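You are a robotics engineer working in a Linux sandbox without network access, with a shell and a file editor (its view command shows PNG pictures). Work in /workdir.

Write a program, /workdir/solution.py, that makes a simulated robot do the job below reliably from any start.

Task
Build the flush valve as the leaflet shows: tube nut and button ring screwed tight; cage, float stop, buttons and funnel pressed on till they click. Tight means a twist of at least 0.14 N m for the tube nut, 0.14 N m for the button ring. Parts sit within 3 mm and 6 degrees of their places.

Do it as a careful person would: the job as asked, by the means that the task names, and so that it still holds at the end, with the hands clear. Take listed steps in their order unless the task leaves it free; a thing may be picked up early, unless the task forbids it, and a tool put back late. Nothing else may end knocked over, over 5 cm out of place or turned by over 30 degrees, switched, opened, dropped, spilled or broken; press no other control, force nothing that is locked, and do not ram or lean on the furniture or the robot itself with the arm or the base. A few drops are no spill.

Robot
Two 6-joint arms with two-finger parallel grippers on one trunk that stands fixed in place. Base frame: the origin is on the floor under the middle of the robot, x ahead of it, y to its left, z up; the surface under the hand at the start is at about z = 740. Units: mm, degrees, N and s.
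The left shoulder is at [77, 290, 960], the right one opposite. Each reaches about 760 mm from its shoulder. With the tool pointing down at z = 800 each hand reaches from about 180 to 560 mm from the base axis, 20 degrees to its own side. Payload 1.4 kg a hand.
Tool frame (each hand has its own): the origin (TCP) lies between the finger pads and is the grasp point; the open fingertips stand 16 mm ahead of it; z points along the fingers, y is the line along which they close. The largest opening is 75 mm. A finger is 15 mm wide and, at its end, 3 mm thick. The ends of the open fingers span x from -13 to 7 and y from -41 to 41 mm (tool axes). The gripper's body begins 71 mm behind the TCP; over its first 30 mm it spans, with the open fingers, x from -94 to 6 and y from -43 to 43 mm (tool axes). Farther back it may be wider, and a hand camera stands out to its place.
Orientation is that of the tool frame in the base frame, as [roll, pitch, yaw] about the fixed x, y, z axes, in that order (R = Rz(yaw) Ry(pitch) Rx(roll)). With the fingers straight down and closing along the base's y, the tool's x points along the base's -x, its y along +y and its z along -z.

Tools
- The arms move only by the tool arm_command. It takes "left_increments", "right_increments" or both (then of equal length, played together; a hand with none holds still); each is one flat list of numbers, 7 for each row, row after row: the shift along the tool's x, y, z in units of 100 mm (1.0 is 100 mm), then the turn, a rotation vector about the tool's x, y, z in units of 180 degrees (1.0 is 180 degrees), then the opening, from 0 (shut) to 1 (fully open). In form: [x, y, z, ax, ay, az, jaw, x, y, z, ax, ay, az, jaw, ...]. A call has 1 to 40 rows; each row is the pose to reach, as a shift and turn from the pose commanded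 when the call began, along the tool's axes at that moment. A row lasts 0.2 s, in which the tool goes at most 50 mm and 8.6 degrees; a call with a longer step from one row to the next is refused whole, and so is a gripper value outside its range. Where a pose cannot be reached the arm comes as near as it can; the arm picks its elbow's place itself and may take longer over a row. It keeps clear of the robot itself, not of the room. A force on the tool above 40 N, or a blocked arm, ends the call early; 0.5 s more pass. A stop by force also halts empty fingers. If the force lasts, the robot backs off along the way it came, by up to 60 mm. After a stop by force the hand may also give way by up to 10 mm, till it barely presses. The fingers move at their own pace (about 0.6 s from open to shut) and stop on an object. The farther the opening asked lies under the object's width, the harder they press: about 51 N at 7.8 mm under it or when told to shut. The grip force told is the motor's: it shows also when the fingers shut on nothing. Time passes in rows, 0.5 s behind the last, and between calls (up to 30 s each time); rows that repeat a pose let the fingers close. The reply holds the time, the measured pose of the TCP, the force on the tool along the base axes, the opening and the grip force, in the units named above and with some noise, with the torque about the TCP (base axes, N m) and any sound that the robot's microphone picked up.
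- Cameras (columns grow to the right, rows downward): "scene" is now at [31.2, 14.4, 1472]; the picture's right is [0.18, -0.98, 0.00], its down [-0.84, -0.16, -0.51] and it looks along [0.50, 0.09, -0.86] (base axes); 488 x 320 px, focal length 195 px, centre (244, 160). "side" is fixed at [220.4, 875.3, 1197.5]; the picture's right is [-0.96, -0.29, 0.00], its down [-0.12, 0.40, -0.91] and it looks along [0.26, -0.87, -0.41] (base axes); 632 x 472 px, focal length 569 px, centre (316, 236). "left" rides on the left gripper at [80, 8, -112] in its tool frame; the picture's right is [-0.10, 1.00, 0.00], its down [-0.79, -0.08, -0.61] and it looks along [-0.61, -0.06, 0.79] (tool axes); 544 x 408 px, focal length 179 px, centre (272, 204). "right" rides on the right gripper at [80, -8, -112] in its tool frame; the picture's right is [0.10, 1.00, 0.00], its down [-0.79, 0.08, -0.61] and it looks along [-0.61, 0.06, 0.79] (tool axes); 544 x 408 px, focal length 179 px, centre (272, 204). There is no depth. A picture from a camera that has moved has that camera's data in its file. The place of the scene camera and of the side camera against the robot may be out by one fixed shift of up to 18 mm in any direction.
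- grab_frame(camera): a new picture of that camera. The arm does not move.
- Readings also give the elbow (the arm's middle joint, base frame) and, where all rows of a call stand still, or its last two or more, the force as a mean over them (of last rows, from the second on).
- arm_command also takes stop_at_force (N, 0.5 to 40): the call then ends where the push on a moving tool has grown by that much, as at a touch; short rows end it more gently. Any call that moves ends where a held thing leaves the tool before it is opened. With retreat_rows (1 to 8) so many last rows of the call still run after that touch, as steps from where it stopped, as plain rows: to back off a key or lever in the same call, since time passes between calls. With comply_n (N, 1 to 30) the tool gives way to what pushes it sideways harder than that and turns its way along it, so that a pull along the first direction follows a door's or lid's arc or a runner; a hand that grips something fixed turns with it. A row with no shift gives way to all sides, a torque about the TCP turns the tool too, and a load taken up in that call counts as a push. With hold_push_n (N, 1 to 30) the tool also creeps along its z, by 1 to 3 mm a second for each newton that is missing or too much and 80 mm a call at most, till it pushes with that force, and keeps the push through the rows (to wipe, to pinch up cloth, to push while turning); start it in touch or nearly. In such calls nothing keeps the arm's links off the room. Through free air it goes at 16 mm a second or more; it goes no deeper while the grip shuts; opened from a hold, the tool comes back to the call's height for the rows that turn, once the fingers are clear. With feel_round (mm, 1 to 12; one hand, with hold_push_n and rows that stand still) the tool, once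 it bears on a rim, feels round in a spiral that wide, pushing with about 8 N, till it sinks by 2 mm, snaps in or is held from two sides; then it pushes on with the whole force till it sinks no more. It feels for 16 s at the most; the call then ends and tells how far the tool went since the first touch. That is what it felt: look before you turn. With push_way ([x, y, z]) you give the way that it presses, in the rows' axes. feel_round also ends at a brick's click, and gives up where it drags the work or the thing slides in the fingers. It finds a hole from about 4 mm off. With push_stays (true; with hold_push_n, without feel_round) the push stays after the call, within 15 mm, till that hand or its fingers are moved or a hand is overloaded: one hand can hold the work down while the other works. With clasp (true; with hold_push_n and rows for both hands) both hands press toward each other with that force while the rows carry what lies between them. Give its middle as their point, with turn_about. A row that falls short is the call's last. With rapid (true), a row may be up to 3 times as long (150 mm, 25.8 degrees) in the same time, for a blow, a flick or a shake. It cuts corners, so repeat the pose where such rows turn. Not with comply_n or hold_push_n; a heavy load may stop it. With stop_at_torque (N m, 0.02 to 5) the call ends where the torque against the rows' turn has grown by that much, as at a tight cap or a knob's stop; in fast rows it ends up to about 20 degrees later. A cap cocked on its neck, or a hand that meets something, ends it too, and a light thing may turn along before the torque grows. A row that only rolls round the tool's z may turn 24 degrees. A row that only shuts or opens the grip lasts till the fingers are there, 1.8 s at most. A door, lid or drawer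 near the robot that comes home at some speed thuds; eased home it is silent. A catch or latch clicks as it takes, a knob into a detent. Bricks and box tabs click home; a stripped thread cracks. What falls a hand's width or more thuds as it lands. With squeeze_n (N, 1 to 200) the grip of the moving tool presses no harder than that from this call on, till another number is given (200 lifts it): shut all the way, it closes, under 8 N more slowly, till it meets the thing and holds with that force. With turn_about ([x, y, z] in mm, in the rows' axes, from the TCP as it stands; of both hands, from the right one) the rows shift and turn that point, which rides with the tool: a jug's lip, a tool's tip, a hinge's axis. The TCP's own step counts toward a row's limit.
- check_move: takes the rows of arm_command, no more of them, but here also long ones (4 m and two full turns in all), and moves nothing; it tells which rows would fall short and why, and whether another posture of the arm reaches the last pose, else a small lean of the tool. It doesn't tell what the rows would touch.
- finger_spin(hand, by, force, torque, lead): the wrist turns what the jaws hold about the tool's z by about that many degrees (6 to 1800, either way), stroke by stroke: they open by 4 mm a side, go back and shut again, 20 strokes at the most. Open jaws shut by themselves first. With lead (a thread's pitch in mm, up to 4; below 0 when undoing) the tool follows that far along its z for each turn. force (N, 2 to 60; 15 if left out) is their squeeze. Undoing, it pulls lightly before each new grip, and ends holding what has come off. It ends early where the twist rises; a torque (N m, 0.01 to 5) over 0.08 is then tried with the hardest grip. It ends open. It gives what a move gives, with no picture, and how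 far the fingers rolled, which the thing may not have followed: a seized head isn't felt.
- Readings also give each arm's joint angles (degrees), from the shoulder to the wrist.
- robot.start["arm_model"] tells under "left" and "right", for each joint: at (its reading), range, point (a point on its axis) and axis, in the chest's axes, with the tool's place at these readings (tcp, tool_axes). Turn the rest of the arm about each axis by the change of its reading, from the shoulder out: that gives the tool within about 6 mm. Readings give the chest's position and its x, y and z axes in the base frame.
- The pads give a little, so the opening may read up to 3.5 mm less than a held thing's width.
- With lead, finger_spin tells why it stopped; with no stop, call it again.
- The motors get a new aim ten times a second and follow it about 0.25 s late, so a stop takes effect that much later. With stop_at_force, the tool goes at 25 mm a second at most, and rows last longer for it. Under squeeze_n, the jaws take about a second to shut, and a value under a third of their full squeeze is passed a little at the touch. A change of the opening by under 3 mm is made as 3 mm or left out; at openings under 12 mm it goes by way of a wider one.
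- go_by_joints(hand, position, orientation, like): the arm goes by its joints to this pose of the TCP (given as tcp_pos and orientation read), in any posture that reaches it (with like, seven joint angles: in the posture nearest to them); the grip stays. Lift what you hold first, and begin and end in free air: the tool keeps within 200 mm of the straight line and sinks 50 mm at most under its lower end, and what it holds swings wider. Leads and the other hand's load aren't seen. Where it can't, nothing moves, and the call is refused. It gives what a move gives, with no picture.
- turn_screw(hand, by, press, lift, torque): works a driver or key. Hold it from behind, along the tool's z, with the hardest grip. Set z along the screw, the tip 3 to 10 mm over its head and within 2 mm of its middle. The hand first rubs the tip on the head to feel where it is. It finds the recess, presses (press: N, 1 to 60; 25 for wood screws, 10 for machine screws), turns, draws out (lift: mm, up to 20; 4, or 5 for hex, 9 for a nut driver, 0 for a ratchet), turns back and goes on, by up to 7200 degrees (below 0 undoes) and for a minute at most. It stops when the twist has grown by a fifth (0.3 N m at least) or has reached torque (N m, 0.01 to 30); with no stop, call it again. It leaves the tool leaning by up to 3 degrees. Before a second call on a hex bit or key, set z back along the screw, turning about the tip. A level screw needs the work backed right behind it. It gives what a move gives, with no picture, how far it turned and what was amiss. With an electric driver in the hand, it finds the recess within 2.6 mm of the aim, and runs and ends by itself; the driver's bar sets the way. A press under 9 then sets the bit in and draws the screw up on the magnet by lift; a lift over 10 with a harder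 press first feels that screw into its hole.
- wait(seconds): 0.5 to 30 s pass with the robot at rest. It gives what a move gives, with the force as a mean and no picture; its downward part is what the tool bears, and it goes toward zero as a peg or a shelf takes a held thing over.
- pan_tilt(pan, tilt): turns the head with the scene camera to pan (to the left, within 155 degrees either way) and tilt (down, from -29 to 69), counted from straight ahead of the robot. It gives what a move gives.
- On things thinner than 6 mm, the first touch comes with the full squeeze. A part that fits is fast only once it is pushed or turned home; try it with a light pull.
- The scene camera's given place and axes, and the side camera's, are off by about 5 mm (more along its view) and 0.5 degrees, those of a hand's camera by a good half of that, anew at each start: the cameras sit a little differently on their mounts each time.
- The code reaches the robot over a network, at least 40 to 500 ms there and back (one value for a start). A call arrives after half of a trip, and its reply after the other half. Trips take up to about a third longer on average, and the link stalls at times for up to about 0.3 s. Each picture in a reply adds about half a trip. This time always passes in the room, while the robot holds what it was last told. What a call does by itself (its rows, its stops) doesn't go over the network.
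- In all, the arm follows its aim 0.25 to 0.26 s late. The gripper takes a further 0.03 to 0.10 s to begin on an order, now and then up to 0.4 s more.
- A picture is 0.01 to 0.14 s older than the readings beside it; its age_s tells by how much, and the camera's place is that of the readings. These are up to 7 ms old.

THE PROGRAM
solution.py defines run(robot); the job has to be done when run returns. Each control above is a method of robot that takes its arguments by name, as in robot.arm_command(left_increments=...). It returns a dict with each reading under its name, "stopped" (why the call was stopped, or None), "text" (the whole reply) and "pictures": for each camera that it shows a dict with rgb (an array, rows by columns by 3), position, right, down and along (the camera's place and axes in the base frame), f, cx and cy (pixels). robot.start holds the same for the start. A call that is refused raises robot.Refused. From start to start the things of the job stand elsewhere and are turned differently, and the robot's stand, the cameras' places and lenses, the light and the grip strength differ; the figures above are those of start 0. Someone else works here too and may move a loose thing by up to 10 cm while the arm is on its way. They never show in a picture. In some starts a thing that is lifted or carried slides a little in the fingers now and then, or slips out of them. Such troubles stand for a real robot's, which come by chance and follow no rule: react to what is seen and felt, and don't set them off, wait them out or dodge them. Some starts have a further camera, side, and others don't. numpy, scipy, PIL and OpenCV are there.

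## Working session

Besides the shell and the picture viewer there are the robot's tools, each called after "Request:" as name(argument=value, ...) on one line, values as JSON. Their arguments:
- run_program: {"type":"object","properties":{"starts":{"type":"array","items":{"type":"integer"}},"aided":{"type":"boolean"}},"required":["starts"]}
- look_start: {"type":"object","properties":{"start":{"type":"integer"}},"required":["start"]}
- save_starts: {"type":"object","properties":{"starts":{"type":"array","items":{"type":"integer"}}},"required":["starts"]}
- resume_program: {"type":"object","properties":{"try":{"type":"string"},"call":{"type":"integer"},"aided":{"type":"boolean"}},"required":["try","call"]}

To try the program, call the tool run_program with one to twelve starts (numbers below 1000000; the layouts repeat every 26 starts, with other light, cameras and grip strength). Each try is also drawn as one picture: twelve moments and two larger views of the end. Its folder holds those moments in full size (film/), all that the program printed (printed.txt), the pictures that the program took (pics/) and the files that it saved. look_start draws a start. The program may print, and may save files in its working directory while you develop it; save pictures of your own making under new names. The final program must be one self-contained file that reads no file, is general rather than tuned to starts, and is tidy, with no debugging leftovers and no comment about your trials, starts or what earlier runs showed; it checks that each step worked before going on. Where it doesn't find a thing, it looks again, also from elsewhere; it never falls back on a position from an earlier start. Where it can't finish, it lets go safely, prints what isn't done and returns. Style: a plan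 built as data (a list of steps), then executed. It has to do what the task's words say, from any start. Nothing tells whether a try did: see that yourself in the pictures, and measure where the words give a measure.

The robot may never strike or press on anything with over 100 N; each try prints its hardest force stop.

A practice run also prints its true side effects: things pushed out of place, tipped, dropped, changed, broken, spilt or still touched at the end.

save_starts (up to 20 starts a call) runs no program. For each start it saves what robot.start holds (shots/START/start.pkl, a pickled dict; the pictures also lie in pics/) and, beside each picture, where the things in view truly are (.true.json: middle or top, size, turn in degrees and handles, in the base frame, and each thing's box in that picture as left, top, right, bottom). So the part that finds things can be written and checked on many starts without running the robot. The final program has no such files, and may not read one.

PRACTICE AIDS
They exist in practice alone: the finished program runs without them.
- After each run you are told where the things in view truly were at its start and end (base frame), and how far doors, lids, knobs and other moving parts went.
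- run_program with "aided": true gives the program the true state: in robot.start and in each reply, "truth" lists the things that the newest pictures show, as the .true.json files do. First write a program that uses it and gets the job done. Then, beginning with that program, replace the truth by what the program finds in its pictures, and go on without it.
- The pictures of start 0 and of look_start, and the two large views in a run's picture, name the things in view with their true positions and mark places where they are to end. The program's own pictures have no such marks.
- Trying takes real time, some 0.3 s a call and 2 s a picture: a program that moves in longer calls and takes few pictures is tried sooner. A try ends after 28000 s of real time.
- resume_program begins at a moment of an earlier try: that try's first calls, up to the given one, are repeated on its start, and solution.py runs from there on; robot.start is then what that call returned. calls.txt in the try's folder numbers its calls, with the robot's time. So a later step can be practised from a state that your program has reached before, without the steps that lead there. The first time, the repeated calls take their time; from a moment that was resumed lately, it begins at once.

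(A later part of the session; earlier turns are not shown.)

```bash
cd /workdir && cat src/j_build.py
```

```text
# ---------------------------------------------------------------- building

@dataclass(frozen=True)
class Fit:
    """A part, the part on which it sits, and its seat (x, z) there.

    stops are the heights over the seat at which it meets something, each with the play that it has there.
    """
    part: str
    base: str
    seat: tuple
    stops: tuple
    finish: str = 'rest'

    @property
    def clear(self):
        """The height over the seat at which the part is free of everything."""
        return self.stops[0][0] + 10 * (self.part == 'nut')

    @property
    def needs(self):
        """How far the hand has to rise over the seat, and how hard it has to push there."""
        return dict(rise=self.clear + 15, push=PUSHES[-1] * (self.finish == 'click'))


SHOVED = 'foot', spread([4, 4, 0.1], [0.3, 0.3, 5])
PUSHES = 8, 15, 20, 24, 28, 31, 34
SPIRAL = np.array([0.6 * np.sqrt(k) * turn('z', 137.5 * k)[:2, 0] for k in (0, *range(14))])
SCREW_STEP, PITCH, FIRM_PUSH = 3, 2.0, 28
STIFF, TIGHT = 0.1, 0.2       # N m; the second leaves the 0.14 asked for after the arm's own friction


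def tight(twists):
    """Whether the twists of successive small steps show a tight thread: a hard stop, or a long run well over the mark."""
    return sum(twists[-1:]) > 2 * TIGHT or sum(twists[-4:]) / 4 > TIGHT * (1.4 if len(twists) < 14 else 1)


class Builder(Handler):
    """Puts parts together."""

    def __init__(self, robot):
        super().__init__(robot)
        self.fast = set()       # the parts that have clicked or are tight

    def seat(self, fit, height=0.0):
        T = self.belief[fit.base] @ shift(fit.seat[0], 0, fit.seat[1] + height)
        if fit.part == 'cover':
            T = T @ turn('z', bearing(carry(inv(T) @ self.belief['tube'], [0, 0, 130])))
        return T

    def offset(self, fit):
        """The part's pose seen from its seat."""
        return inv(self.seat(fit)) @ self.belief[fit.part]

    def height(self, fit):
        return self.offset(fit)[2, 3]

    def stray(self, fit, aside=(0, 0)):
        """How far the part's mouth, or the cover's eye, is from where it has to pass, or from that far aside of it."""
        points = np.array([[0, 0, 0]] + [[SOCKET_X, 0, 8]] * (fit.part == 'cover'))
        return norm((carry(self.offset(fit), points) - points)[:, :2] - aside, axis=1).max()

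    def goal(self, fit):
        """The merits of the grasps for putting the part on; one that has to click is held nearly from above."""
        unfit = [[-np.inf if not g.mounts else -(g.lean / 20) ** 4 * (fit.finish == 'click')] for g in grasps(fit.part)[0]]
        return {hand: merit + unfit for hand, merit in self.merits(fit.part, self.seat(fit), 4, **fit.needs).items()}

    def watch(self, hand, fit, spin):
        """Puts the other hand's camera where it sees the joint from the side, across this hand's own view.

        Returns the hands that watch.
        """
        viewer, belief = OTHER[hand], self.belief
        point = self.seat(fit, fit.stops[-1][0] + 4)[:3, 3]
        poses = self.tool_for(fit.part, self.seat(fit, np.array([fit.stops[-1][0] + 4, -2, fit.needs['rise']])) @ spin)
        q = list(belief.reach(hand, poses))
        q += [self.arms.pushing(hand, q[1], [0, 0, 12], fit.needs['push'])] * (fit.finish == 'click')
        arm = [solid for joints in q for solid in self.arm_solids(hand, joints)]
        own = unit((carry(poses[0], belief.local[hand + ' camera'][:3, 3]) - point)[:2])
        below = ['foot'] + [name for name in self.parts() if norm(belief[name][:2, 3] - point[:2]) < 15]

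        def merit(towards):
            across = abs(unit(towards[:, :2]) @ [own[1], -own[0]])
            return 1.5 * across.clip(0, 0.8) - 1.5 * (abs(towards[:, 2] - 0.3) - 0.12).clip(0)

        if self.go_and_see(viewer, point, merit, distances=(130, 170, 220, 290), but=below, arm=arm):
            return [viewer]
        self.park(viewer)
        return []

    def jostle(self, fit, grasp):
        """Allows for what a touch between the parts may have done."""
        self.belief.loosen('foot', spread([0.7, 0.7, 0.02], [0.05, 0.05, 0.7]))
        self.belief.loosen(fit.part, spread([0.3, 0.05, 0.3], [0.3, 1, 0.2]), grasp.pads)
        if fit.part == 'nut':
            self.belief.loosen('tube', spread(0.05, [0.4, 0.4, 0]))

    def hover(self, hand, fit):
        """Brings the held part over its seat, wherever the valve stands by now; returns its turn and who watches."""
        for _ in range(3):
            seat = self.seat(fit)
            spin = self.spin_for(hand, seat, **fit.needs)
            self.carry_to(hand, self.seat(fit, fit.needs['rise']) @ spin)
            viewers = self.watch(hand, fit, spin)
            self.check_held(hand)
            if not any(self.sees(viewer, 'foot') for viewer in (*viewers, hand)):
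                self.relocate()
            elif norm((self.seat(fit) - seat)[:3, 3]) < 12:
                return spin, viewers
        raise Trouble('the %s does not get over its seat' % fit.part)

    def bring_on(self, hand, fit):
        """Lowers the held part past each of its stops.

        Where it bears on one, it tries again in a spiral round there, allowing for how the hand drifts as it sinks;
        a part that is going to be pressed anyway is first nudged towards the middle.
        """
        arms = self.arms
        spin, viewers = self.hover(hand, fit)

        def move_to(height, aside, **options):
            if not arms.line(hand, self.tool_for(fit.part, self.seat(fit, height) @ shift(*aside) @ spin), **options):
                if not viewers:
                    raise Trouble('the %s hand falls short of the seat' % hand)
                self.park(viewers.pop())
            if arms.loaded[hand]:
                self.jostle(fit, self.held[hand][1])
            self.check_held(hand, viewers, [SHOVED])

        def sinks_to(height, aside, lag):
            move_to(height, aside, mm=2.5, hold=2, touch=True)
            return self.height(fit) < height + lag

        arms.heard = ''
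        for height, play in fit.stops:
            if not all(sinks_to(level, (0, 0), 5) for level in np.arange(height + 17, self.height(fit) - 8, 13)[::-1]):
                raise Trouble('the %s sticks on its way down' % fit.part)
            lag, drift = 9.5 if fit.finish == 'screw' and height == fit.stops[-1][0] else 4.5, np.zeros(2)
            for aside in play * SPIRAL:
                for _ in range(3):
                    move_to(height + 3.5, aside - drift, mm=8)
                    if self.stray(fit, aside - drift) < 0.6 * play:
                        break
                if sinks_to(height - 7.5, aside - drift, lag):
                    if height < 20 or sinks_to(height - 15, (0, 0), lag):
                        break
                    continue
                miss = self.offset(fit)[:2, 3]
                drift = (drift + 0.6 * (miss - aside)).clip(-2, 2)
                if fit.finish == 'click' and norm(miss) < play and sinks_to(height - 12, -miss, lag + 4.5):
                    break
            else:
                raise Trouble('the %s does not go on' % fit.part)
        return viewers

    def lower(self, hand, fit):
        """Slides the held part down to its seat in stages, as long as it follows."""
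        spin = turn('z', bearing(self.offset(fit)[:2, 0]))
        for height in np.arange(-2, max(self.height(fit) - 2, 0), 13)[::-1]:
            self.arms.line(hand, self.tool_for(fit.part, self.seat(fit, height) @ spin), mm=5, touch=True)
            if self.height(fit) > height + 7:
                break
        self.jostle(fit, self.held[hand][1])

    def press(self, hand, fit):
        """Presses the held part home, harder and harder till it clicks."""
        arms = self.arms
        q, point, force = arms.commanded(hand), self.belief.local[fit.part][:3, 3], 0
        arms.grip(hand, 0, HARDEST_GRIP)
        for push in PUSHES:
            if 'snap' in arms.heard or not arms.bear(hand, q, point, np.linspace(force, push, 3)[1:], may_stop=True):
                break
            force = push
        if force:
            arms.bear(hand, arms.joints(hand), point, np.linspace(force, 0, 5)[1:] * arms.loaded[hand], hold=1)
        if 'snap' in arms.heard:
            self.fast.add(fit.part)
        self.jostle(fit, self.held[hand][1])

    def look_on_base(self, fit, viewers, heights):
        """Looks at which of these heights over its seat a part is; tells whether the pictures allow any of them."""
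        belief, pictures = self.belief, [(self.shoot(viewer), viewer) for viewer in viewers]
        before, spin, outcomes = belief.copy(), turn('z', bearing(belief.local[fit.part][:2, 0])), []
        for height in heights:
            belief.become(before.copy())
            belief.put(fit.part, fit.base, shift(fit.seat[0], 0, fit.seat[1] + height) @ spin, spread([0.4, 0.4, 1], 1))
            ratings = [self.study(*picture, SHOVED, (fit.part, spread([0.5, 0.5, 5], 3))) for picture in pictures]
            shares = [rating[fit.part][1] for rating in ratings if fit.part in rating]
            outcomes.append((max(shares, default=0) + 0.1 * (height == heights[0]), belief.copy()))
        share, best = max(outcomes, key=lambda outcome: outcome[0])
        belief.become(best)
        return share > FAIR + 0.09

    def check_on_base(self, fit, viewers, heights):
        """Makes sure, from other sides if need be, that a part is on its base."""
        for count in range(4):
            if count or not viewers:
                viewers = {self.overlook(self.seat(fit, 10)[:3, 3], 35, [fit.part, fit.base])} - {None}
            if self.look_on_base(fit, viewers, heights):
                return
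        self.dropped(fit.part)
        raise Trouble('the %s is not on its base' % fit.part)

    def leave(self, hand, fit, viewers=()):
        """Lets go of a part that is on its base, and looks whether it stays there or slides down."""
        height = max(self.height(fit), 0)
        likely = 0 if fit.finish == 'rest' or fit.part in self.fast else min(height, fit.stops[-1][0])
        heights = [likely, height] if height > likely + 4 else [likely]
        self.belief.attach(fit.part, fit.base)
        self.let_go(hand, rise=25)
        if fit.part in self.fast:
            self.look_on_base(fit, (hand, *viewers), heights)
        else:
            self.check_on_base(fit, (hand, *viewers), heights)

    def regrip(self, fit):
        """Takes a part that is on its base from above; returns the hand."""
        merits = self.merits(fit.part, self.level(fit.part), 4, strict=False, rise=25, push=fit.needs['push'])
        steep = np.array([[-(g.lean / 15) ** 2] for g in grasps(fit.part)[0]])
        hand = max(SIDE, key=lambda h: (merits[h] + steep).max())
        merit, k, heading = pairing(fit.part, merits[hand], steep)
        if not np.isfinite(merit):
            raise Trouble('the %s cannot be gripped in its place' % fit.part)
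        grasp = grasps(fit.part)[0][k]
        self.park(OTHER[hand])
        self.seize(hand, fit.part, grasp, HEADINGS[heading], HARDEST_GRIP, spare=4)
        self.take(hand, fit.part, grasp)
        return hand

    def stroke(self, fit):
        """The hand, the grasp and the headings, clockwise, of the longest turn on the part where it is."""
        T, every, options = shift(*self.belief[fit.part][:3, 3]), grasps(fit.part)[0], []
        for hand, merit in self.merits(fit.part, T, rise=12, push=FIRM_PUSH * (fit.part != 'nut')).items():
            for k in np.flatnonzero((np.isfinite(merit).sum(1) > 1) & (not self.busy(hand))):
                q = self.belief.reach(hand, T @ every[k].tool(HEADINGS))
                for first in range(len(HEADINGS)):
                    worth, i = 0, first
                    while merit[k, i] > -6 and abs(q[i] - q[min(i + 1, first)]).max() < 40 and first - i < 11:
                        worth, i = worth + 1 / (1 - 0.4 * min(merit[k, i], 0)), i - 1
                    if first - i > 2:
                        options.append((worth, hand, every[k], HEADINGS[first] - np.arange(0, 15 * (first - i - 1) + 1, SCREW_STEP)))
        if not options:
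            raise Trouble('there is no room to turn the %s' % fit.part)
        return max(options, key=lambda option: option[0])[1:]

    def hold_foot(self, hand, poses):
        """Grips the foot by its rod, clear of the other hand at these poses."""
        arm = [solid for q in self.belief.reach(OTHER[hand], poses) for solid in self.arm_solids(OTHER[hand], q, 60)]
        holds = [Grasp(lean, 42, 16, 4, x=ROD_X) for lean in range(-60, 61, 5)]
        merit = self.ease_of(hand, self.belief['foot'] @ np.array([g.tool(HEADINGS) for g in holds]), self.standing(),
                             holds[0].opening(6), rise=70, arm=arm)
        for k, heading in zip(*np.unravel_index(best_first(merit)[:1], merit.shape)):
            self.seize(hand, 'foot', holds[k], HEADINGS[heading], HARDEST_GRIP)

    def twist(self, hand, fit, headings):
        """Turns the gripped part through the headings till it stiffens, then on in small steps till it is tight.

        If no hand holds the foot, a push keeps it still.  Returns the headings that were passed.
        """
        arms, grasp = self.arms, self.held[hand][1]
        point, (push, firm) = grasp.pads[:3, 3], (6, 6) if self.busy(OTHER[hand]) else (18, FIRM_PUSH)
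        path = self.belief.reach(hand, self.grasp_pose(fit.part, grasp, headings))
        q, last, twists = arms.lead(hand, path), len(path) - 1, []
        arms.bear(hand, q[0], point, np.linspace(0, push, 4)[1:], hold=0)
        if not arms.bear(hand, q[last % 2::2], point, push, stop_at_torque=STIFF, may_stop=True):
            last, push = norm(path - arms.joints(hand), axis=1).argmin(), firm
            q = path - path[last] + arms.joints(hand)
            arms.bear(hand, q[last], point, np.linspace(0, push, 5)[1:], hold=0)
            for last in range(len(q))[last + 1:last + 15]:
                arms.bear(hand, q[last], point, push, hold=1)
                twists.append(arms.load(hand)[5])
                if tight(twists):
                    break
        elif arms.load(hand)[5] > TIGHT:
            twists = [arms.steady_load(hand, 4)[5]] * 4
        if tight(twists):
            self.fast.add(fit.part)
        arms.bear(hand, arms.joints(hand), point, np.linspace(push, 0, 5)[1:], hold=0)
        return headings[:last + 1]

    def screw(self, fit):
        """Turns the part stroke by stroke till it is tight; a light grip on the nut slips before its thread strips."""
        arms, belief, planned, turned = self.arms, self.belief, None, 0
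        squeeze = 30 if fit.part == 'nut' else HARDEST_GRIP
        while turned < 1450 and fit.part not in self.fast:
            if planned is None or (abs(log(inv(planned) @ belief['foot'])) > spread(8, 10)).any():
                hand, grasp, headings = self.stroke(fit)
                poses = self.grasp_pose(fit.part, grasp, headings[::5])
                if fit.part == 'nut' and not self.busy(OTHER[hand]):
                    self.hold_foot(OTHER[hand], np.r_[poses, lifted(poses[:1], 60)])
                self.park(OTHER[hand])
                self.seize(hand, fit.part, grasp, headings[0], squeeze)
                planned = belief['foot']
            else:
                arms.jaw[hand] = grasp.opening(6)
                arms.follow(hand, lifted(self.grasp_pose(fit.part, grasp, passed[::-1]), 12), mm=20)
                self.confirm(hand, fit.part)
                self.close_on(hand, fit.part, grasp, headings[0], squeeze)
            passed = self.twist(hand, fit, headings)
            self.let_go(hand, 12)
            turned += np.ptp(passed) + SCREW_STEP
            belief.local[fit.part] = shift(z=-min(PITCH * np.ptp(passed) / 360, self.height(fit))) @ belief.local[fit.part]
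            belief.loosen('foot', spread([2, 2, 0.02], [0.05, 0.05, 3]))
            belief.loosen(fit.part, spread([0.1, 0.1, 0.3], 0.3))
            seen = self.sees(hand, fit.part)
        if self.busy(OTHER[hand]):
            self.let_go(OTHER[hand])
            seen = self.sees(OTHER[hand], 'foot')
        if not seen:
            self.lose('foot')

    def mount(self, fit):
        """Puts a part on and makes it fast, going on from where an earlier attempt has left it."""
        belief, hand, viewers = self.belief, None, []
        if belief.parent[fit.part] != fit.base:
            hand, _ = self.fetch(fit.part, lambda: [(None, self.goal(fit))])
            viewers = self.bring_on(hand, fit)
        elif fit.part not in self.fast:
            self.check_on_base(fit, (), [self.height(fit)])
            hand = self.regrip(fit) if fit.finish != 'screw' else None
        if hand:
            if fit.finish == 'click':
                self.press(hand, fit)
            elif fit.finish == 'rest':
                self.lower(hand, fit)
            self.leave(hand, fit, viewers)
        if fit.finish == 'screw' and fit.part not in self.fast:
            self.screw(fit)
        if fit.finish != 'rest' and fit.part not in self.fast:
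            raise Trouble('the %s %s' % (fit.part, 'is not tight' if fit.finish == 'screw' else 'has not clicked'))
        if fit.finish == 'rest' and self.height(fit) > 2.5:
            raise Trouble('the %s sits too high' % fit.part)
        belief.pin(fit.part, lambda T: T[2, 3:] - fit.seat[1], [0.3])

    def prepare(self):
        """Stands the foot where both hands can work on it, with room round it."""
        if self.site is None:
            self.site = self.choose_site()
        for name in self.crowding(self.site):
            self.clear_away(name)
        if (abs(log(inv(self.site) @ self.belief['foot'])) > spread(15, 12)).any():
            self.move('foot', [self.site])

    def free_hands(self, fit=None):
        """Gets rid of what the hands hold: a part that is on its base stays there, another goes back on the table."""
        arms, belief = self.arms, self.belief
        for hand, (name, grasp) in list(self.held.items()):
            self.clamp(hand)
            gone = not self.holds(hand)
            lined_up = fit and fit.part == name and self.stray(fit) < grasp.width / 2
            if belief.parent[name] != hand:
                self.let_go(hand)
                if gone:
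                    self.lose(self.bottom(name))
            elif lined_up and (gone or self.height(fit) < fit.stops[0][0] - 3):
                self.leave(hand, fit)
            elif gone:
                self.dropped(name)
                self.let_go(hand)
            else:
                arms.line(hand, shift(z=20) @ belief[hand], mm=10)
                self.put_aside(hand)

    def attempt(self, action, *fit):
        """Tries a step several times and tells if it worked; each try begins with empty hands and a look for what is lost."""
        for count in range(7):
            self.whim = min(count / 3, 1)
            try:
                if self.table is not None:
                    self.furnish()
                self.free_hands(*fit)
                if count > 1:
                    for hand in SIDE:
                        self.park(hand)
                if self.table is not None:
                    self.search(*(f.part for f in fit))
                action(*fit)
                return True
            except (Trouble, self.robot.Refused) as trouble:
                print('Trouble:', trouble)
        return False

    def withdraw(self, fit=None):
        """Empties the hands and takes them clear of the work."""
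        for hand in SIDE:
            for action in (lambda: self.free_hands(fit), lambda: self.park(hand)):
                with suppress(Trouble, self.robot.Refused):
                    action()


PLAN = [
    Fit('tube', 'foot', (SOCKET_X, 16), ((18, 1.1),)),
    Fit('nut', 'tube', (0, 8), ((116, 1.2), (7, 1)), 'screw'),
    Fit('seal', 'foot', (0, 16), ((56, 1.4),)),
    Fit('piston', 'foot', (0, 30), ((42, 1.4),)),
    Fit('ring float', 'piston', (0, 4), ((64, 2),)),
    Fit('cage', 'foot', (0, 16), ((82, 4), (8, 1.5)), 'click'),
    Fit('side float', 'foot', (ROD_X, 50), ((50, 1.4),)),
    Fit('float stop', 'foot', (ROD_X, 90), ((10, 1.6),), 'click'),
    Fit('cover', 'cage', (0, 92), ((34, 1.4), (8, 2))),
    Fit('button ring', 'cover', (0, 14), ((8, 0.8),), 'screw'),
    Fit('small button', 'cover', (GREEN_X, 22), ((9, 1.5),), 'click'),
    Fit('large button', 'cover', (BLUE_X, 22), ((9, 1.5),), 'click'),
    Fit('funnel', 'tube', (0, 124), ((10, 1),), 'click'),
]


def run(robot):
    builder, undone, fit = Builder(robot), list(PLAN), None
    if builder.attempt(builder.survey) and builder.attempt(builder.prepare):
        for fit in PLAN:
            if builder.attempt(builder.mount, fit):
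                undone.remove(fit)
            elif builder.belief.parent.get(fit.part) != fit.base:
                break
    builder.withdraw(fit)
    print('Not done: ' + ', '.join(fit.part for fit in undone) if undone else 'The valve is built.')
```

```bash
cd /workdir && cat src/e_belief.py src/d_picture.py
```

```text
# ---------------------------------------------------------------- what is known, and how surely

def spread(mm, degrees):
    return np.r_[np.broadcast_to(mm, 3), rad(np.broadcast_to(degrees, 3))]


# An arm's errors: joint offsets, their drift with posture, the joints' give under the hand's weight, the shoulder's pose.
OFFSET, DRIFT, GIVE, BASE = (slice(6 * k, 6 * k + 6) for k in range(4))
ARM_SPREAD = np.r_[1.2, 1.2, 1.2, 4, 4, 4, 0.15, 0.2, 0.2, 0.3, 0.3, 0.3, 0, 0.3, 0.3, 0.6, 0.6, 0.6, spread(10, 0.6)]
ARM_USUAL = np.r_[np.zeros(12), 0, 0.05, 0.05, 0.4, 0.5, 0, spread(0, [0, -0.7, 0])]
HAND_MASS_CENTRE = np.array([-44, 0, -110.0])
FAIR = 0.35       # the share of its edges that a picture must bear out for a solid to count as seen


def weight_levers(points, axes, tool):
    return np.cross(axes, carry(tool, HAND_MASS_CENTRE)[..., None, :] - points)[..., 2] / -100


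def nudged(T, step):
    """A pose shifted along its parent's axes and turned about them where it stands."""
    return pose(Rotation.from_rotvec(step[3:]).as_matrix() @ T[:3, :3], T[:3, 3] + step[:3])


def own_axes(T):
    """Turns such a step into the pose's own axes."""
    return np.kron(np.eye(2), T[:3, :3].T)


class Belief:
    """An iterated Kalman filter over both arms' errors and a tree of poses: cameras, parts and their parents."""

    def __init__(self, names):
        self.slot, size = {}, 0
        for name in (*SIDE, *names):
            width = len(ARM_SPREAD) if name in SIDE else 6
            self.slot[name], size = slice(size, size + width), size + width
        self.cov = np.zeros((size, size))
        self.errors, self.joints, self.local, self.parent = {}, {}, {}, {}
        for hand in SIDE:
            self.errors[hand] = ARM_USUAL
            self.cov[self.slot[hand], self.slot[hand]] = np.diag(ARM_SPREAD ** 2)

    def __contains__(self, name):
        return name in self.local

    def read(self, hand, q):
        """Takes new joint readings; the drift fades and is renewed as the joints move."""
        moved = abs(q - self.joints.get(hand, q))
        self.joints[hand] = q
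        keep = np.exp(-(moved.sum() / 300 + 0.15 * np.tanh(moved.max() / 2) ** 2))
        rows = np.arange(len(self.cov))[self.slot[hand]][DRIFT]
        self.errors[hand] = np.array(self.errors[hand])
        self.errors[hand][DRIFT] *= keep
        self.cov[rows] *= keep
        self.cov[:, rows] *= keep
        self.cov[rows, rows] += (1 - keep ** 2) * ARM_SPREAD[DRIFT] ** 2

    def base(self, hand):
        return shift(*shoulder(hand)) @ exp(self.errors[hand][BASE]) @ shift(*-shoulder(hand))

    def bend(self, hand, q):
        e = self.errors[hand]
        return e[OFFSET] + e[DRIFT] + e[GIVE] * weight_levers(*joint_screws(hand, q))

    def tool(self, hand, q):
        """Where the tool truly is at these readings."""
        return self.base(hand) @ links(hand, q + self.bend(hand, q))[-1]

    def reach(self, hand, T):
        """The readings at which the tool truly is at T."""
        q = joints_for(hand, inv(self.base(hand)) @ T)
        return q - self.bend(hand, q - self.errors[hand][OFFSET])

    def frame(self, name):
        """A pose in the base frame, and how its small moves in its own axes hang on the state."""
        if name in SIDE:
            q = self.joints[name]
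            points, axes, T = joint_screws(name, q + self.bend(name, q))
            turns = adjoint(inv(T)) @ rad(np.c_[np.cross(points, axes), axes].T)
            J = np.zeros((6, len(self.cov)))
            J[:, self.slot[name]] = np.c_[turns, turns, turns * weight_levers(points, axes, T),
                                          adjoint(inv(T) @ shift(*shoulder(name))) @ own_axes(self.base(name))]
            return self.base(name) @ T, J
        if name is None:
            return np.eye(4), np.zeros((6, len(self.cov)))
        T, J = self.frame(self.parent[name])
        J = adjoint(inv(self.local[name])) @ J
        J[:, self.slot[name]] += own_axes(self.local[name])
        return T @ self.local[name], J

    def __getitem__(self, name):
        if name in SIDE:
            return self.tool(name, self.joints[name])
        return np.eye(4) if name is None else self[self.parent[name]] @ self.local[name]

    def relative(self, seen_from, name):
        """The pose of name in the frame of an earlier frame() result, with its Jacobian."""
        (C, JC), (T, J) = seen_from, self.frame(name)
        return inv(C) @ T, J - adjoint(inv(T) @ C) @ JC

    def put(self, name, parent, local, sigma, axes=None):
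        """Starts afresh with a pose in the parent's frame."""
        self.parent[name], self.local[name] = parent, local
        self.cov[self.slot[name]] = self.cov[:, self.slot[name]] = 0
        self.loosen(name, sigma, axes)

    def loosen(self, name, sigma, axes=None):
        """Allows for an unseen move, given along the axes of a frame that is told in the parent's (default: these)."""
        A = np.eye(6) if axes is None else adjoint(shift(*-self.local[name][:3, 3]) @ axes)
        self.cov[self.slot[name], self.slot[name]] += A * sigma ** 2 @ A.T

    def unsettle(self, hand):
        """Allows for an arm's being further off than usual, as when a joint has fallen through its play."""
        rows = np.arange(len(self.cov))[self.slot[hand]][DRIFT]
        self.cov[rows, rows] += (4 * ARM_SPREAD[DRIFT]) ** 2

    def attach(self, name, parent):
        """Hangs a pose on another parent without changing what is known."""
        local, J = self.relative(self.frame(parent), name)
        J = own_axes(local).T @ J
        self.cov[self.slot[name]] = J @ self.cov
        self.cov[:, self.slot[name]] = self.cov @ J.T
        self.parent[name], self.local[name] = parent, local

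    def pin(self, name, misfit, sigma):
        """Takes in that misfit(pose in the parent's frame) is zero within sigma."""
        local, sigma = self.local[name], np.asarray(sigma, float)
        H = np.zeros((len(sigma), len(self.cov)))
        H[:, self.slot[name]] = np.transpose([misfit(nudged(local, 1e-4 * e)) - misfit(local) for e in np.eye(6)]) / 1e-4
        self.become(self.updated(H / sigma[:, None], -misfit(local) / sigma)[0])

    def become(self, other):
        vars(self).update(vars(other))

    def forget(self, name):
        del self.local[name], self.parent[name]
        self.cov[self.slot[name]] = self.cov[:, self.slot[name]] = 0

    def copy(self):
        twin = copy(self)
        for key in ('cov', 'errors', 'joints', 'local', 'parent'):
            setattr(twin, key, getattr(self, key).copy())
        return twin

    def updated(self, H, z):
        """The belief after measurements z = H dx + unit noise, and the step dx to it."""
        PH = self.cov @ H.T
        K = np.linalg.solve(H @ PH + np.eye(len(z)), PH.T).T
        dx, new = K @ z, self.copy()
        new.cov = self.cov - K @ PH.T
        new.cov = (new.cov + new.cov.T) / 2
        new.errors = {hand: e + dx[self.slot[hand]] for hand, e in self.errors.items()}
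        new.local = {name: nudged(T, dx[self.slot[name]]) for name, T in self.local.items()}
        return new, dx


def edge_evidence(picture, M, give, edges, targets, weight, scale):
    """Boils the matched edges of one solid down to six rows of unit noise; edges may all seem a little out or aside."""
    miss = ((targets - picture.project(carry(M, edges.points))) * edges.normals).sum(1)
    J = picture.gain(M, edges.points, edges.normals)
    J = np.c_[J, 0.25 * edges.outline, 0.12 * edges.normals, give * J[:, [0, 0, 1, 1]] * edges.points[:, [0, 1, 0, 1]]]
    weight = weight / (1 + (miss / scale) ** 2)
    weight = weight / (1 + weight.sum() / 80) / 0.35 ** 2
    A, b = J.T * weight @ J, J.T * weight @ miss
    nuisance = A[:6, 6:] @ np.linalg.inv(A[6:, 6:] + np.eye(7))
    power, axes = np.linalg.eigh(A[:6, :6] - nuisance @ A[6:, :6])
    root = np.sqrt(power.clip(1e-6))
    return root[:, None] * axes.T, axes.T @ (b[:6] - nuisance @ b[6:]) / root


def peaks(scores, count):
    """The highest local maxima of a map of shifts, as pairs of score and shift."""
    y, x = np.nonzero(scores >= cv2.dilate(scores, np.ones((5, 5), np.uint8)))
    return [(scores[y[k], x[k]], np.array([x[k], y[k]]) - len(scores) // 2) for k in np.argsort(-scores[y, x])[:count]]


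def consistent_shifts(candidates, cov):
    """The likeliest choice among candidates (index, gain, shift), given the joint covariance of all shifts."""
    best, best_total = {}, 0
    for seed in sorted(candidates, key=lambda c: -c[1])[:6]:
        mean, C, chosen, total, left = np.zeros(len(cov)), cov, {}, 0, [seed]
        while left:
            rated = []
            for k, gain, offset in left:
                at = slice(2 * k, 2 * k + 2)
                miss = offset - mean[at]
                surprise = miss @ np.linalg.solve(C[at, at], miss)
                rated.append((gain - surprise / 2 if surprise < 20 else -1, k, at, miss, offset))
            gain, k, at, miss, offset = max(rated, key=lambda r: r[0])
            if gain <= 0:
                break
            K = C[:, at] @ np.linalg.inv(C[at, at])
            mean, C, chosen[k], total = mean + K @ miss, C - K @ C[at], offset, total + gain
            left = [c for c in candidates if c[0] not in chosen]
        if total > best_total:
            best, best_total = chosen, total
    return best


def align(prior, picture, camera, solids, screens):
    """Fits the belief to the edges of the solids (name: solid and colour); screens(belief, name) may hide them.

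    Returns the new belief and, for each solid in view, its edges and how well the picture bears them out.
    """
    def edges_of(belief, names):
        C = belief[camera]
        found = {name: picture.edges(C, solids[name][0], belief[name], screens(belief, name)) for name in names}
        return {name: edges for name, edges in found.items() if edges and edges.size > 5}

    in_view, eye = edges_of(prior, solids), prior.frame(camera)
    names, rows, slack, candidates = list(in_view), [], [], []
    for k, (name, edges) in enumerate(in_view.items()):
        M, J = prior.relative(eye, name)
        rows.append(picture.gain(M, np.tile(edges.points.mean(0), (2, 1)), np.eye(2)) @ J)
        slack += [1.2 + 0.015 * edges.size] * 2
        reach = int(min(3.5 * np.sqrt(np.diag(rows[k] @ prior.cov @ rows[k].T).max()) + 4, 60))
        candidates += [(k, 25 * (score - 0.2), offset)
                       for score, offset in peaks(picture.scores(edges, solids[name][1], reach), 4) if score > 0.2]
    chosen = {}
    if candidates:
        H, slack = np.vstack(rows), np.array(slack)
        chosen = consistent_shifts(candidates, H @ prior.cov @ H.T + np.diag(slack ** 2))
    rating = {name: (edges, 0.0) for name, edges in in_view.items()}
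    while chosen:
        pick = np.ravel([(2 * k, 2 * k + 1) for k in chosen])
        belief, dx = prior.updated(H[pick] / slack[pick, None], np.ravel(list(chosen.values())) / slack[pick])
        doubt = belief.cov
        for shrink in (1.0, 0.5, 0.0):
            matched, eye = {}, belief.frame(camera)
            for name, edges in edges_of(belief, [names[k] for k in chosen]).items():
                M, J = belief.relative(eye, name)
                G = picture.gain(M, edges.points, edges.normals)
                sigma = np.hypot(0.8, shrink * np.sqrt((G @ (J @ doubt @ J.T) * G).sum(1)))
                offset, strength = picture.match(edges, sigma)
                weight = edges.weight / edges.length.clip(2) * strength / (strength + 15)
                weight *= 0.4 if solids[name][1] == 'chrome' else 1
                matched[name] = edges, edges.pixels + offset[:, None] * edges.normals, weight, 0.6 * sigma
            for _ in range(2 * bool(matched)):
                eye, blocks = belief.frame(camera), []
                for name, evidence in matched.items():
                    M, J = belief.relative(eye, name)
                    A, z = edge_evidence(picture, M, solids[name][0].give, *evidence)
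                    blocks.append(np.c_[A @ J, z + A @ J @ dx])
                blocks = np.vstack(blocks)
                belief, dx = prior.updated(blocks[:, :-1], blocks[:, -1])
        for name, edges in edges_of(belief, matched).items():
            rating[name] = edges, picture.agreement(edges, solids[name][1])
        good = {k: offset for k, offset in chosen.items() if rating[names[k]][1] > FAIR}
        if len(good) == len(chosen):
            return belief, rating
        chosen = good
    return prior, rating


def mean_share(ratings):
    """How well a picture bears out several solids together."""
    return np.average([share for _, share in ratings], weights=[edges.weight.sum() for edges, _ in ratings]) if ratings else 0


# ---------------------------------------------------------------- pictures

HUES = {'red': (2, 12, 0.5), 'orange': (23, 11, 0.66), 'yellow': (48, 13, 0.62), 'green': (125, 40, 0.35),
        'blue': (220, 25, 0.5)}
VIVID = 'red', 'orange', 'yellow', 'green'       # these show in any light
WOOD = np.array([1.0, 0.83, 0.58])


def ramp(x, zero, one):
    return np.clip((x - zero) / (one - zero), 0, 1)


@dataclass
class Edges:
    """The visible edges of a solid: points in its own frame, pixels, outward normals and lengths in the picture."""
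    points: np.ndarray
    pixels: np.ndarray
    normals: np.ndarray
    length: np.ndarray
    outline: np.ndarray
    seen: float

    @property
    def size(self):
        return np.ptp(self.pixels, axis=0).max()

    @property
    def weight(self):
        return self.length * np.where(self.outline, 1, 0.5)


class Picture:
    def __init__(self, shot):
        self.focal, self.centre = shot['f'], np.array([shot['cx'], shot['cy']]) - 0.5
        self.rgb = shot['rgb'].astype(np.float32)
        self.extent = np.array(self.rgb.shape[1::-1])
        axes = Rotation.from_matrix(np.array([shot['right'], shot['down'], shot['along']]).T)
        self.stated = pose(axes.as_matrix(), shot['position'])
        self.tints = {}

    def project(self, X):
        return X[..., :2] / X[..., 2:].clip(1) * self.focal + self.centre

    def on_level(self, camera, pixels, z):
        """Where the rays through the pixels come down to the height z."""
        flat = (np.asarray(pixels) - self.centre) / self.focal
        ray = flat @ camera[:3, :2].T + camera[:3, 2]
        return camera[:3, 3] + ray * (z - camera[2, 3]) / ray[..., 2:].clip(None, -0.01)

    def inside(self, pixels, border=3):
        return ((pixels > border) & (pixels < self.extent - 1 - border)).all(-1)

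    @staticmethod
    def sample(image, pixels, how=cv2.INTER_LINEAR):
        grid = pixels.astype(np.float32).reshape(len(pixels), -1, 2)
        values = cv2.remap(image, grid, None, how, borderMode=cv2.BORDER_REPLICATE)
        return values.reshape(pixels.shape[:-1] + image.shape[2:])

    @cached_property
    def smooth(self):
        return cv2.GaussianBlur(self.rgb, (0, 0), 0.7)

    @cached_property
    def grain(self):
        """The direction of the edge at each pixel as a doubled angle, of length 1 where the edge is clear."""
        gx, gy = (cv2.Sobel(self.smooth, -1, *order, scale=1 / 8) for order in ((1, 0), (0, 1)))
        xx, yy, xy = (cv2.transform(a * b, np.ones((1, 3))) for a, b in ((gx, gx), (gy, gy), (gx, gy)))
        return np.dstack([xx - yy, 2 * xy]) / (xx + yy + 25)[..., None]

    @cached_property
    def hsv(self):
        """Hue, saturation and value, with the colour cast taken out by the look of the table."""
        h, s, v = cv2.split(cv2.cvtColor(self.smooth[::4, ::4] / 255, cv2.COLOR_RGB2HSV))
        x, y, _ = self.on_level(self.stated, np.mgrid[:self.extent[0]:4, :self.extent[1]:4].T, TABLE).transpose(2, 0, 1)
        wood = (abs(h - 40) < 25) & (s > 0.14) & (s < 0.65) & (v > 0.22) & (v < 0.97) & (abs(x - 450) < 180) & (abs(y) < 600)
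        table = np.median(self.smooth[::4, ::4][wood], axis=0) if wood.mean() > 0.01 else 170 * WOOD
        return cv2.split(cv2.cvtColor(self.smooth * np.float32(WOOD / table), cv2.COLOR_RGB2HSV))

    @cached_property
    def oddness(self):
        """How unlike the table round it each pixel is, from 0 to 1."""
        small = self.smooth[::4, ::4].astype(np.uint8)
        around = cv2.resize(cv2.medianBlur(small, 13), tuple(self.extent)).astype(np.float32)
        ratio = cv2.log((self.smooth + 10) / (around + 10))
        hue = cv2.magnitude(ratio[..., 0] - ratio[..., 1], ratio[..., 2] - ratio[..., 1])
        light = ratio[..., 1] - cv2.GaussianBlur(ratio[..., 1], (0, 0), 3)
        return np.maximum(ramp(hue, 0.05, 0.14), ramp(abs(light), 0.06, 0.2))

    def tint(self, colour):
        """How well each pixel fits a colour, from 0 to 1."""
        if colour not in self.tints:
            h, s, v = self.hsv
            if colour in HUES:
                hue, width, vivid = HUES[colour]
                fit = ramp(abs(wrap(h - hue)), width + 3, width - 3) * ramp(s, vivid - 0.06, vivid + 0.06)
                fit *= ramp(v, 0.1, 0.2)
            elif colour in ('black', 'dark'):
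                fit = ramp(v, 0.45, 0.25) if colour == 'black' else ramp(v, 0.8, 0.55)
            elif colour == 'white':
                fit = ramp(s, 0.32, 0.2) * ramp(v, 0.45, 0.7)
            elif colour == 'grey':
                fit = np.maximum(ramp(s, 0.3, 0.18), (abs(h - 215) < 40) & (s < 0.45)) * ramp(v, 0.12, 0.22)
            elif colour == 'wood':
                fit = ramp(abs(h - 36), 18, 12) * ramp(s, 0.24, 0.34) * ramp(s, 0.68, 0.6)
            else:
                fit = self.oddness * (1 - cv2.dilate(np.max([self.tint(hue) for hue in HUES], axis=0), np.ones((3, 3))))
            self.tints[colour] = fit.astype(np.float32)
        return self.tints[colour]

    def edges(self, camera, solid, T, screens=()):
        """The edges of a solid at T that it doesn't hide itself and that are clear of the screens (solids with poses)."""
        M, eye = inv(camera) @ T, carry(inv(T), camera[:3, 3])
        points, tangents, outward, length, outline = solid.edges(eye)
        X = carry(M, points)
        pixels = self.project(X)
        lifted = points + 0.1 * outward + unit(eye - points)
        free = ~solid.hides(lifted, eye)
        keep = free & (X[:, 2] > 20) & self.inside(pixels)
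        along, out = (100 * (self.project(X + 0.01 * v @ M[:3, :3].T) - pixels) for v in (tangents, outward))
        normals = unit(along)[:, ::-1] * [1, -1]
        normals *= np.where((normals * out).sum(1) < 0, -1, 1)[:, None]
        beside = 2.5 * X[:, 2:] / self.focal * normals @ M[:2, :3]
        probes = (lifted + 2 * unit(eye - points))[:, None] + np.stack([beside, -beside], 1)
        for screen, S in screens:
            if keep.any():
                hidden = screen.hides(carry(inv(S) @ T, probes[keep].reshape(-1, 3)), carry(inv(S), camera[:3, 3]))
                keep[keep] = ~hidden.reshape(-1, 2).any(1)
        if keep.sum() < 10:
            return None
        return Edges(points[keep], pixels[keep], normals[keep], (length * norm(along, axis=1))[keep], outline[keep],
                     length[keep].sum() / length[free].sum())

    def scores(self, edges, colour, reach):
        """How well the edges and the colour within them fit at each shift of up to reach pixels."""
        low, high = np.floor(edges.pixels.min(0)).astype(int) - 4, np.ceil(edges.pixels.max(0)).astype(int) + 5
        width, height = high - low
        (nx, ny), weight = edges.normals.T, edges.weight / edges.weight.sum()
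        rim = weight * edges.outline / max(weight @ edges.outline, 1e-6) * 0.6

        def splat(pixels, values):
            corner, image = np.floor(pixels).astype(int), 0
            for step in ((0, 0), (0, 1), (1, 0), (1, 1)):
                x, y = (corner + step - low).T
                image += np.bincount(y * width + x, values * (1 - abs(pixels - corner - step)).prod(1), width * height)
            return image.reshape(height, width)

        def window(image):
            return cv2.warpAffine(image, np.float32([[1, 0, reach - low[0]], [0, 1, reach - low[1]]]),
                                  (width + 2 * reach, height + 2 * reach), flags=cv2.INTER_NEAREST)

        kernel = np.dstack([splat(edges.pixels, weight * (nx * nx - ny * ny)), splat(edges.pixels, weight * 2 * nx * ny),
                            splat(edges.pixels - 1.3 * edges.normals, rim) - splat(edges.pixels + 2 * edges.normals, rim)])
        return cv2.matchTemplate(np.dstack([window(self.grain), window(self.tint(colour))]),
                                 kernel.astype(np.float32), cv2.TM_CCORR)

    def match(self, edges, spread):
        """For each edge point, how far out the likeliest step in colour lies, and how strong it is."""
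        reach = np.ceil(min(2.5 * np.max(spread), 9)) + 1
        steps = np.arange(-reach, reach + 0.1, 0.5)
        line = edges.pixels[:, None] + edges.normals[:, None] * steps[:, None]
        aside = (edges.normals[:, ::-1] * [1, -1])[:, None]
        values = sum(self.sample(self.rgb, line + k * aside, cv2.INTER_CUBIC) for k in (-0.8, 0, 0.8)) / 3
        slope, steps = norm(values[:, 2:] - values[:, :-2], axis=2), steps[2:-2]
        before, here, after = slope[:, :-2], slope[:, 1:-1], slope[:, 2:]
        merit = ((here >= before) & (here > after) & (here > 5)) * np.sqrt(here)
        merit = merit * np.exp(-0.5 * (steps / np.reshape(spread, (-1, 1))) ** 2)
        best = np.arange(len(merit)), merit.argmax(1)
        a, b, c = before[best], here[best], after[best]
        found = merit[best] > 0
        return found * (steps[best[1]] + 0.25 * (a - c) / np.minimum(a - 2 * b + c, -1e-6)), found * b

    def gain(self, M, points, normals):
        """Pixels along the normals for each small move of the solid, which stands at M before the camera."""
        X = carry(M, points)
        g = np.c_[normals, -(normals * X[:, :2]).sum(1) / X[:, 2]] * self.focal / X[:, 2:] @ M[:3, :3]
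        return np.c_[g, np.cross(points, g)]

    def agreement(self, edges, colour):
        """The share of the edges that the picture bears out; less if the colour is wrong, more for faint chrome."""
        offset, strength = self.match(edges, 1.0)
        (nx, ny), grain = edges.normals.T, self.sample(self.grain, edges.pixels)
        aligned = grain[:, 0] * (nx * nx - ny * ny) + grain[:, 1] * 2 * nx * ny > 0.5 * norm(grain, axis=1)
        hit = (strength > 0) * aligned * ramp(abs(offset), 1.3, 0.5)
        tinted = np.average(self.sample(self.tint(colour), edges.pixels - 1.3 * edges.normals),
                            weights=edges.length * (edges.outline + 1e-3))
        trust = ramp(tinted, -0.1, 0.25) if colour in VIVID else min(1, 0.6 + tinted) * (1.2 if colour == 'chrome' else 1)
        return np.average(hit, weights=edges.weight) * trust
```

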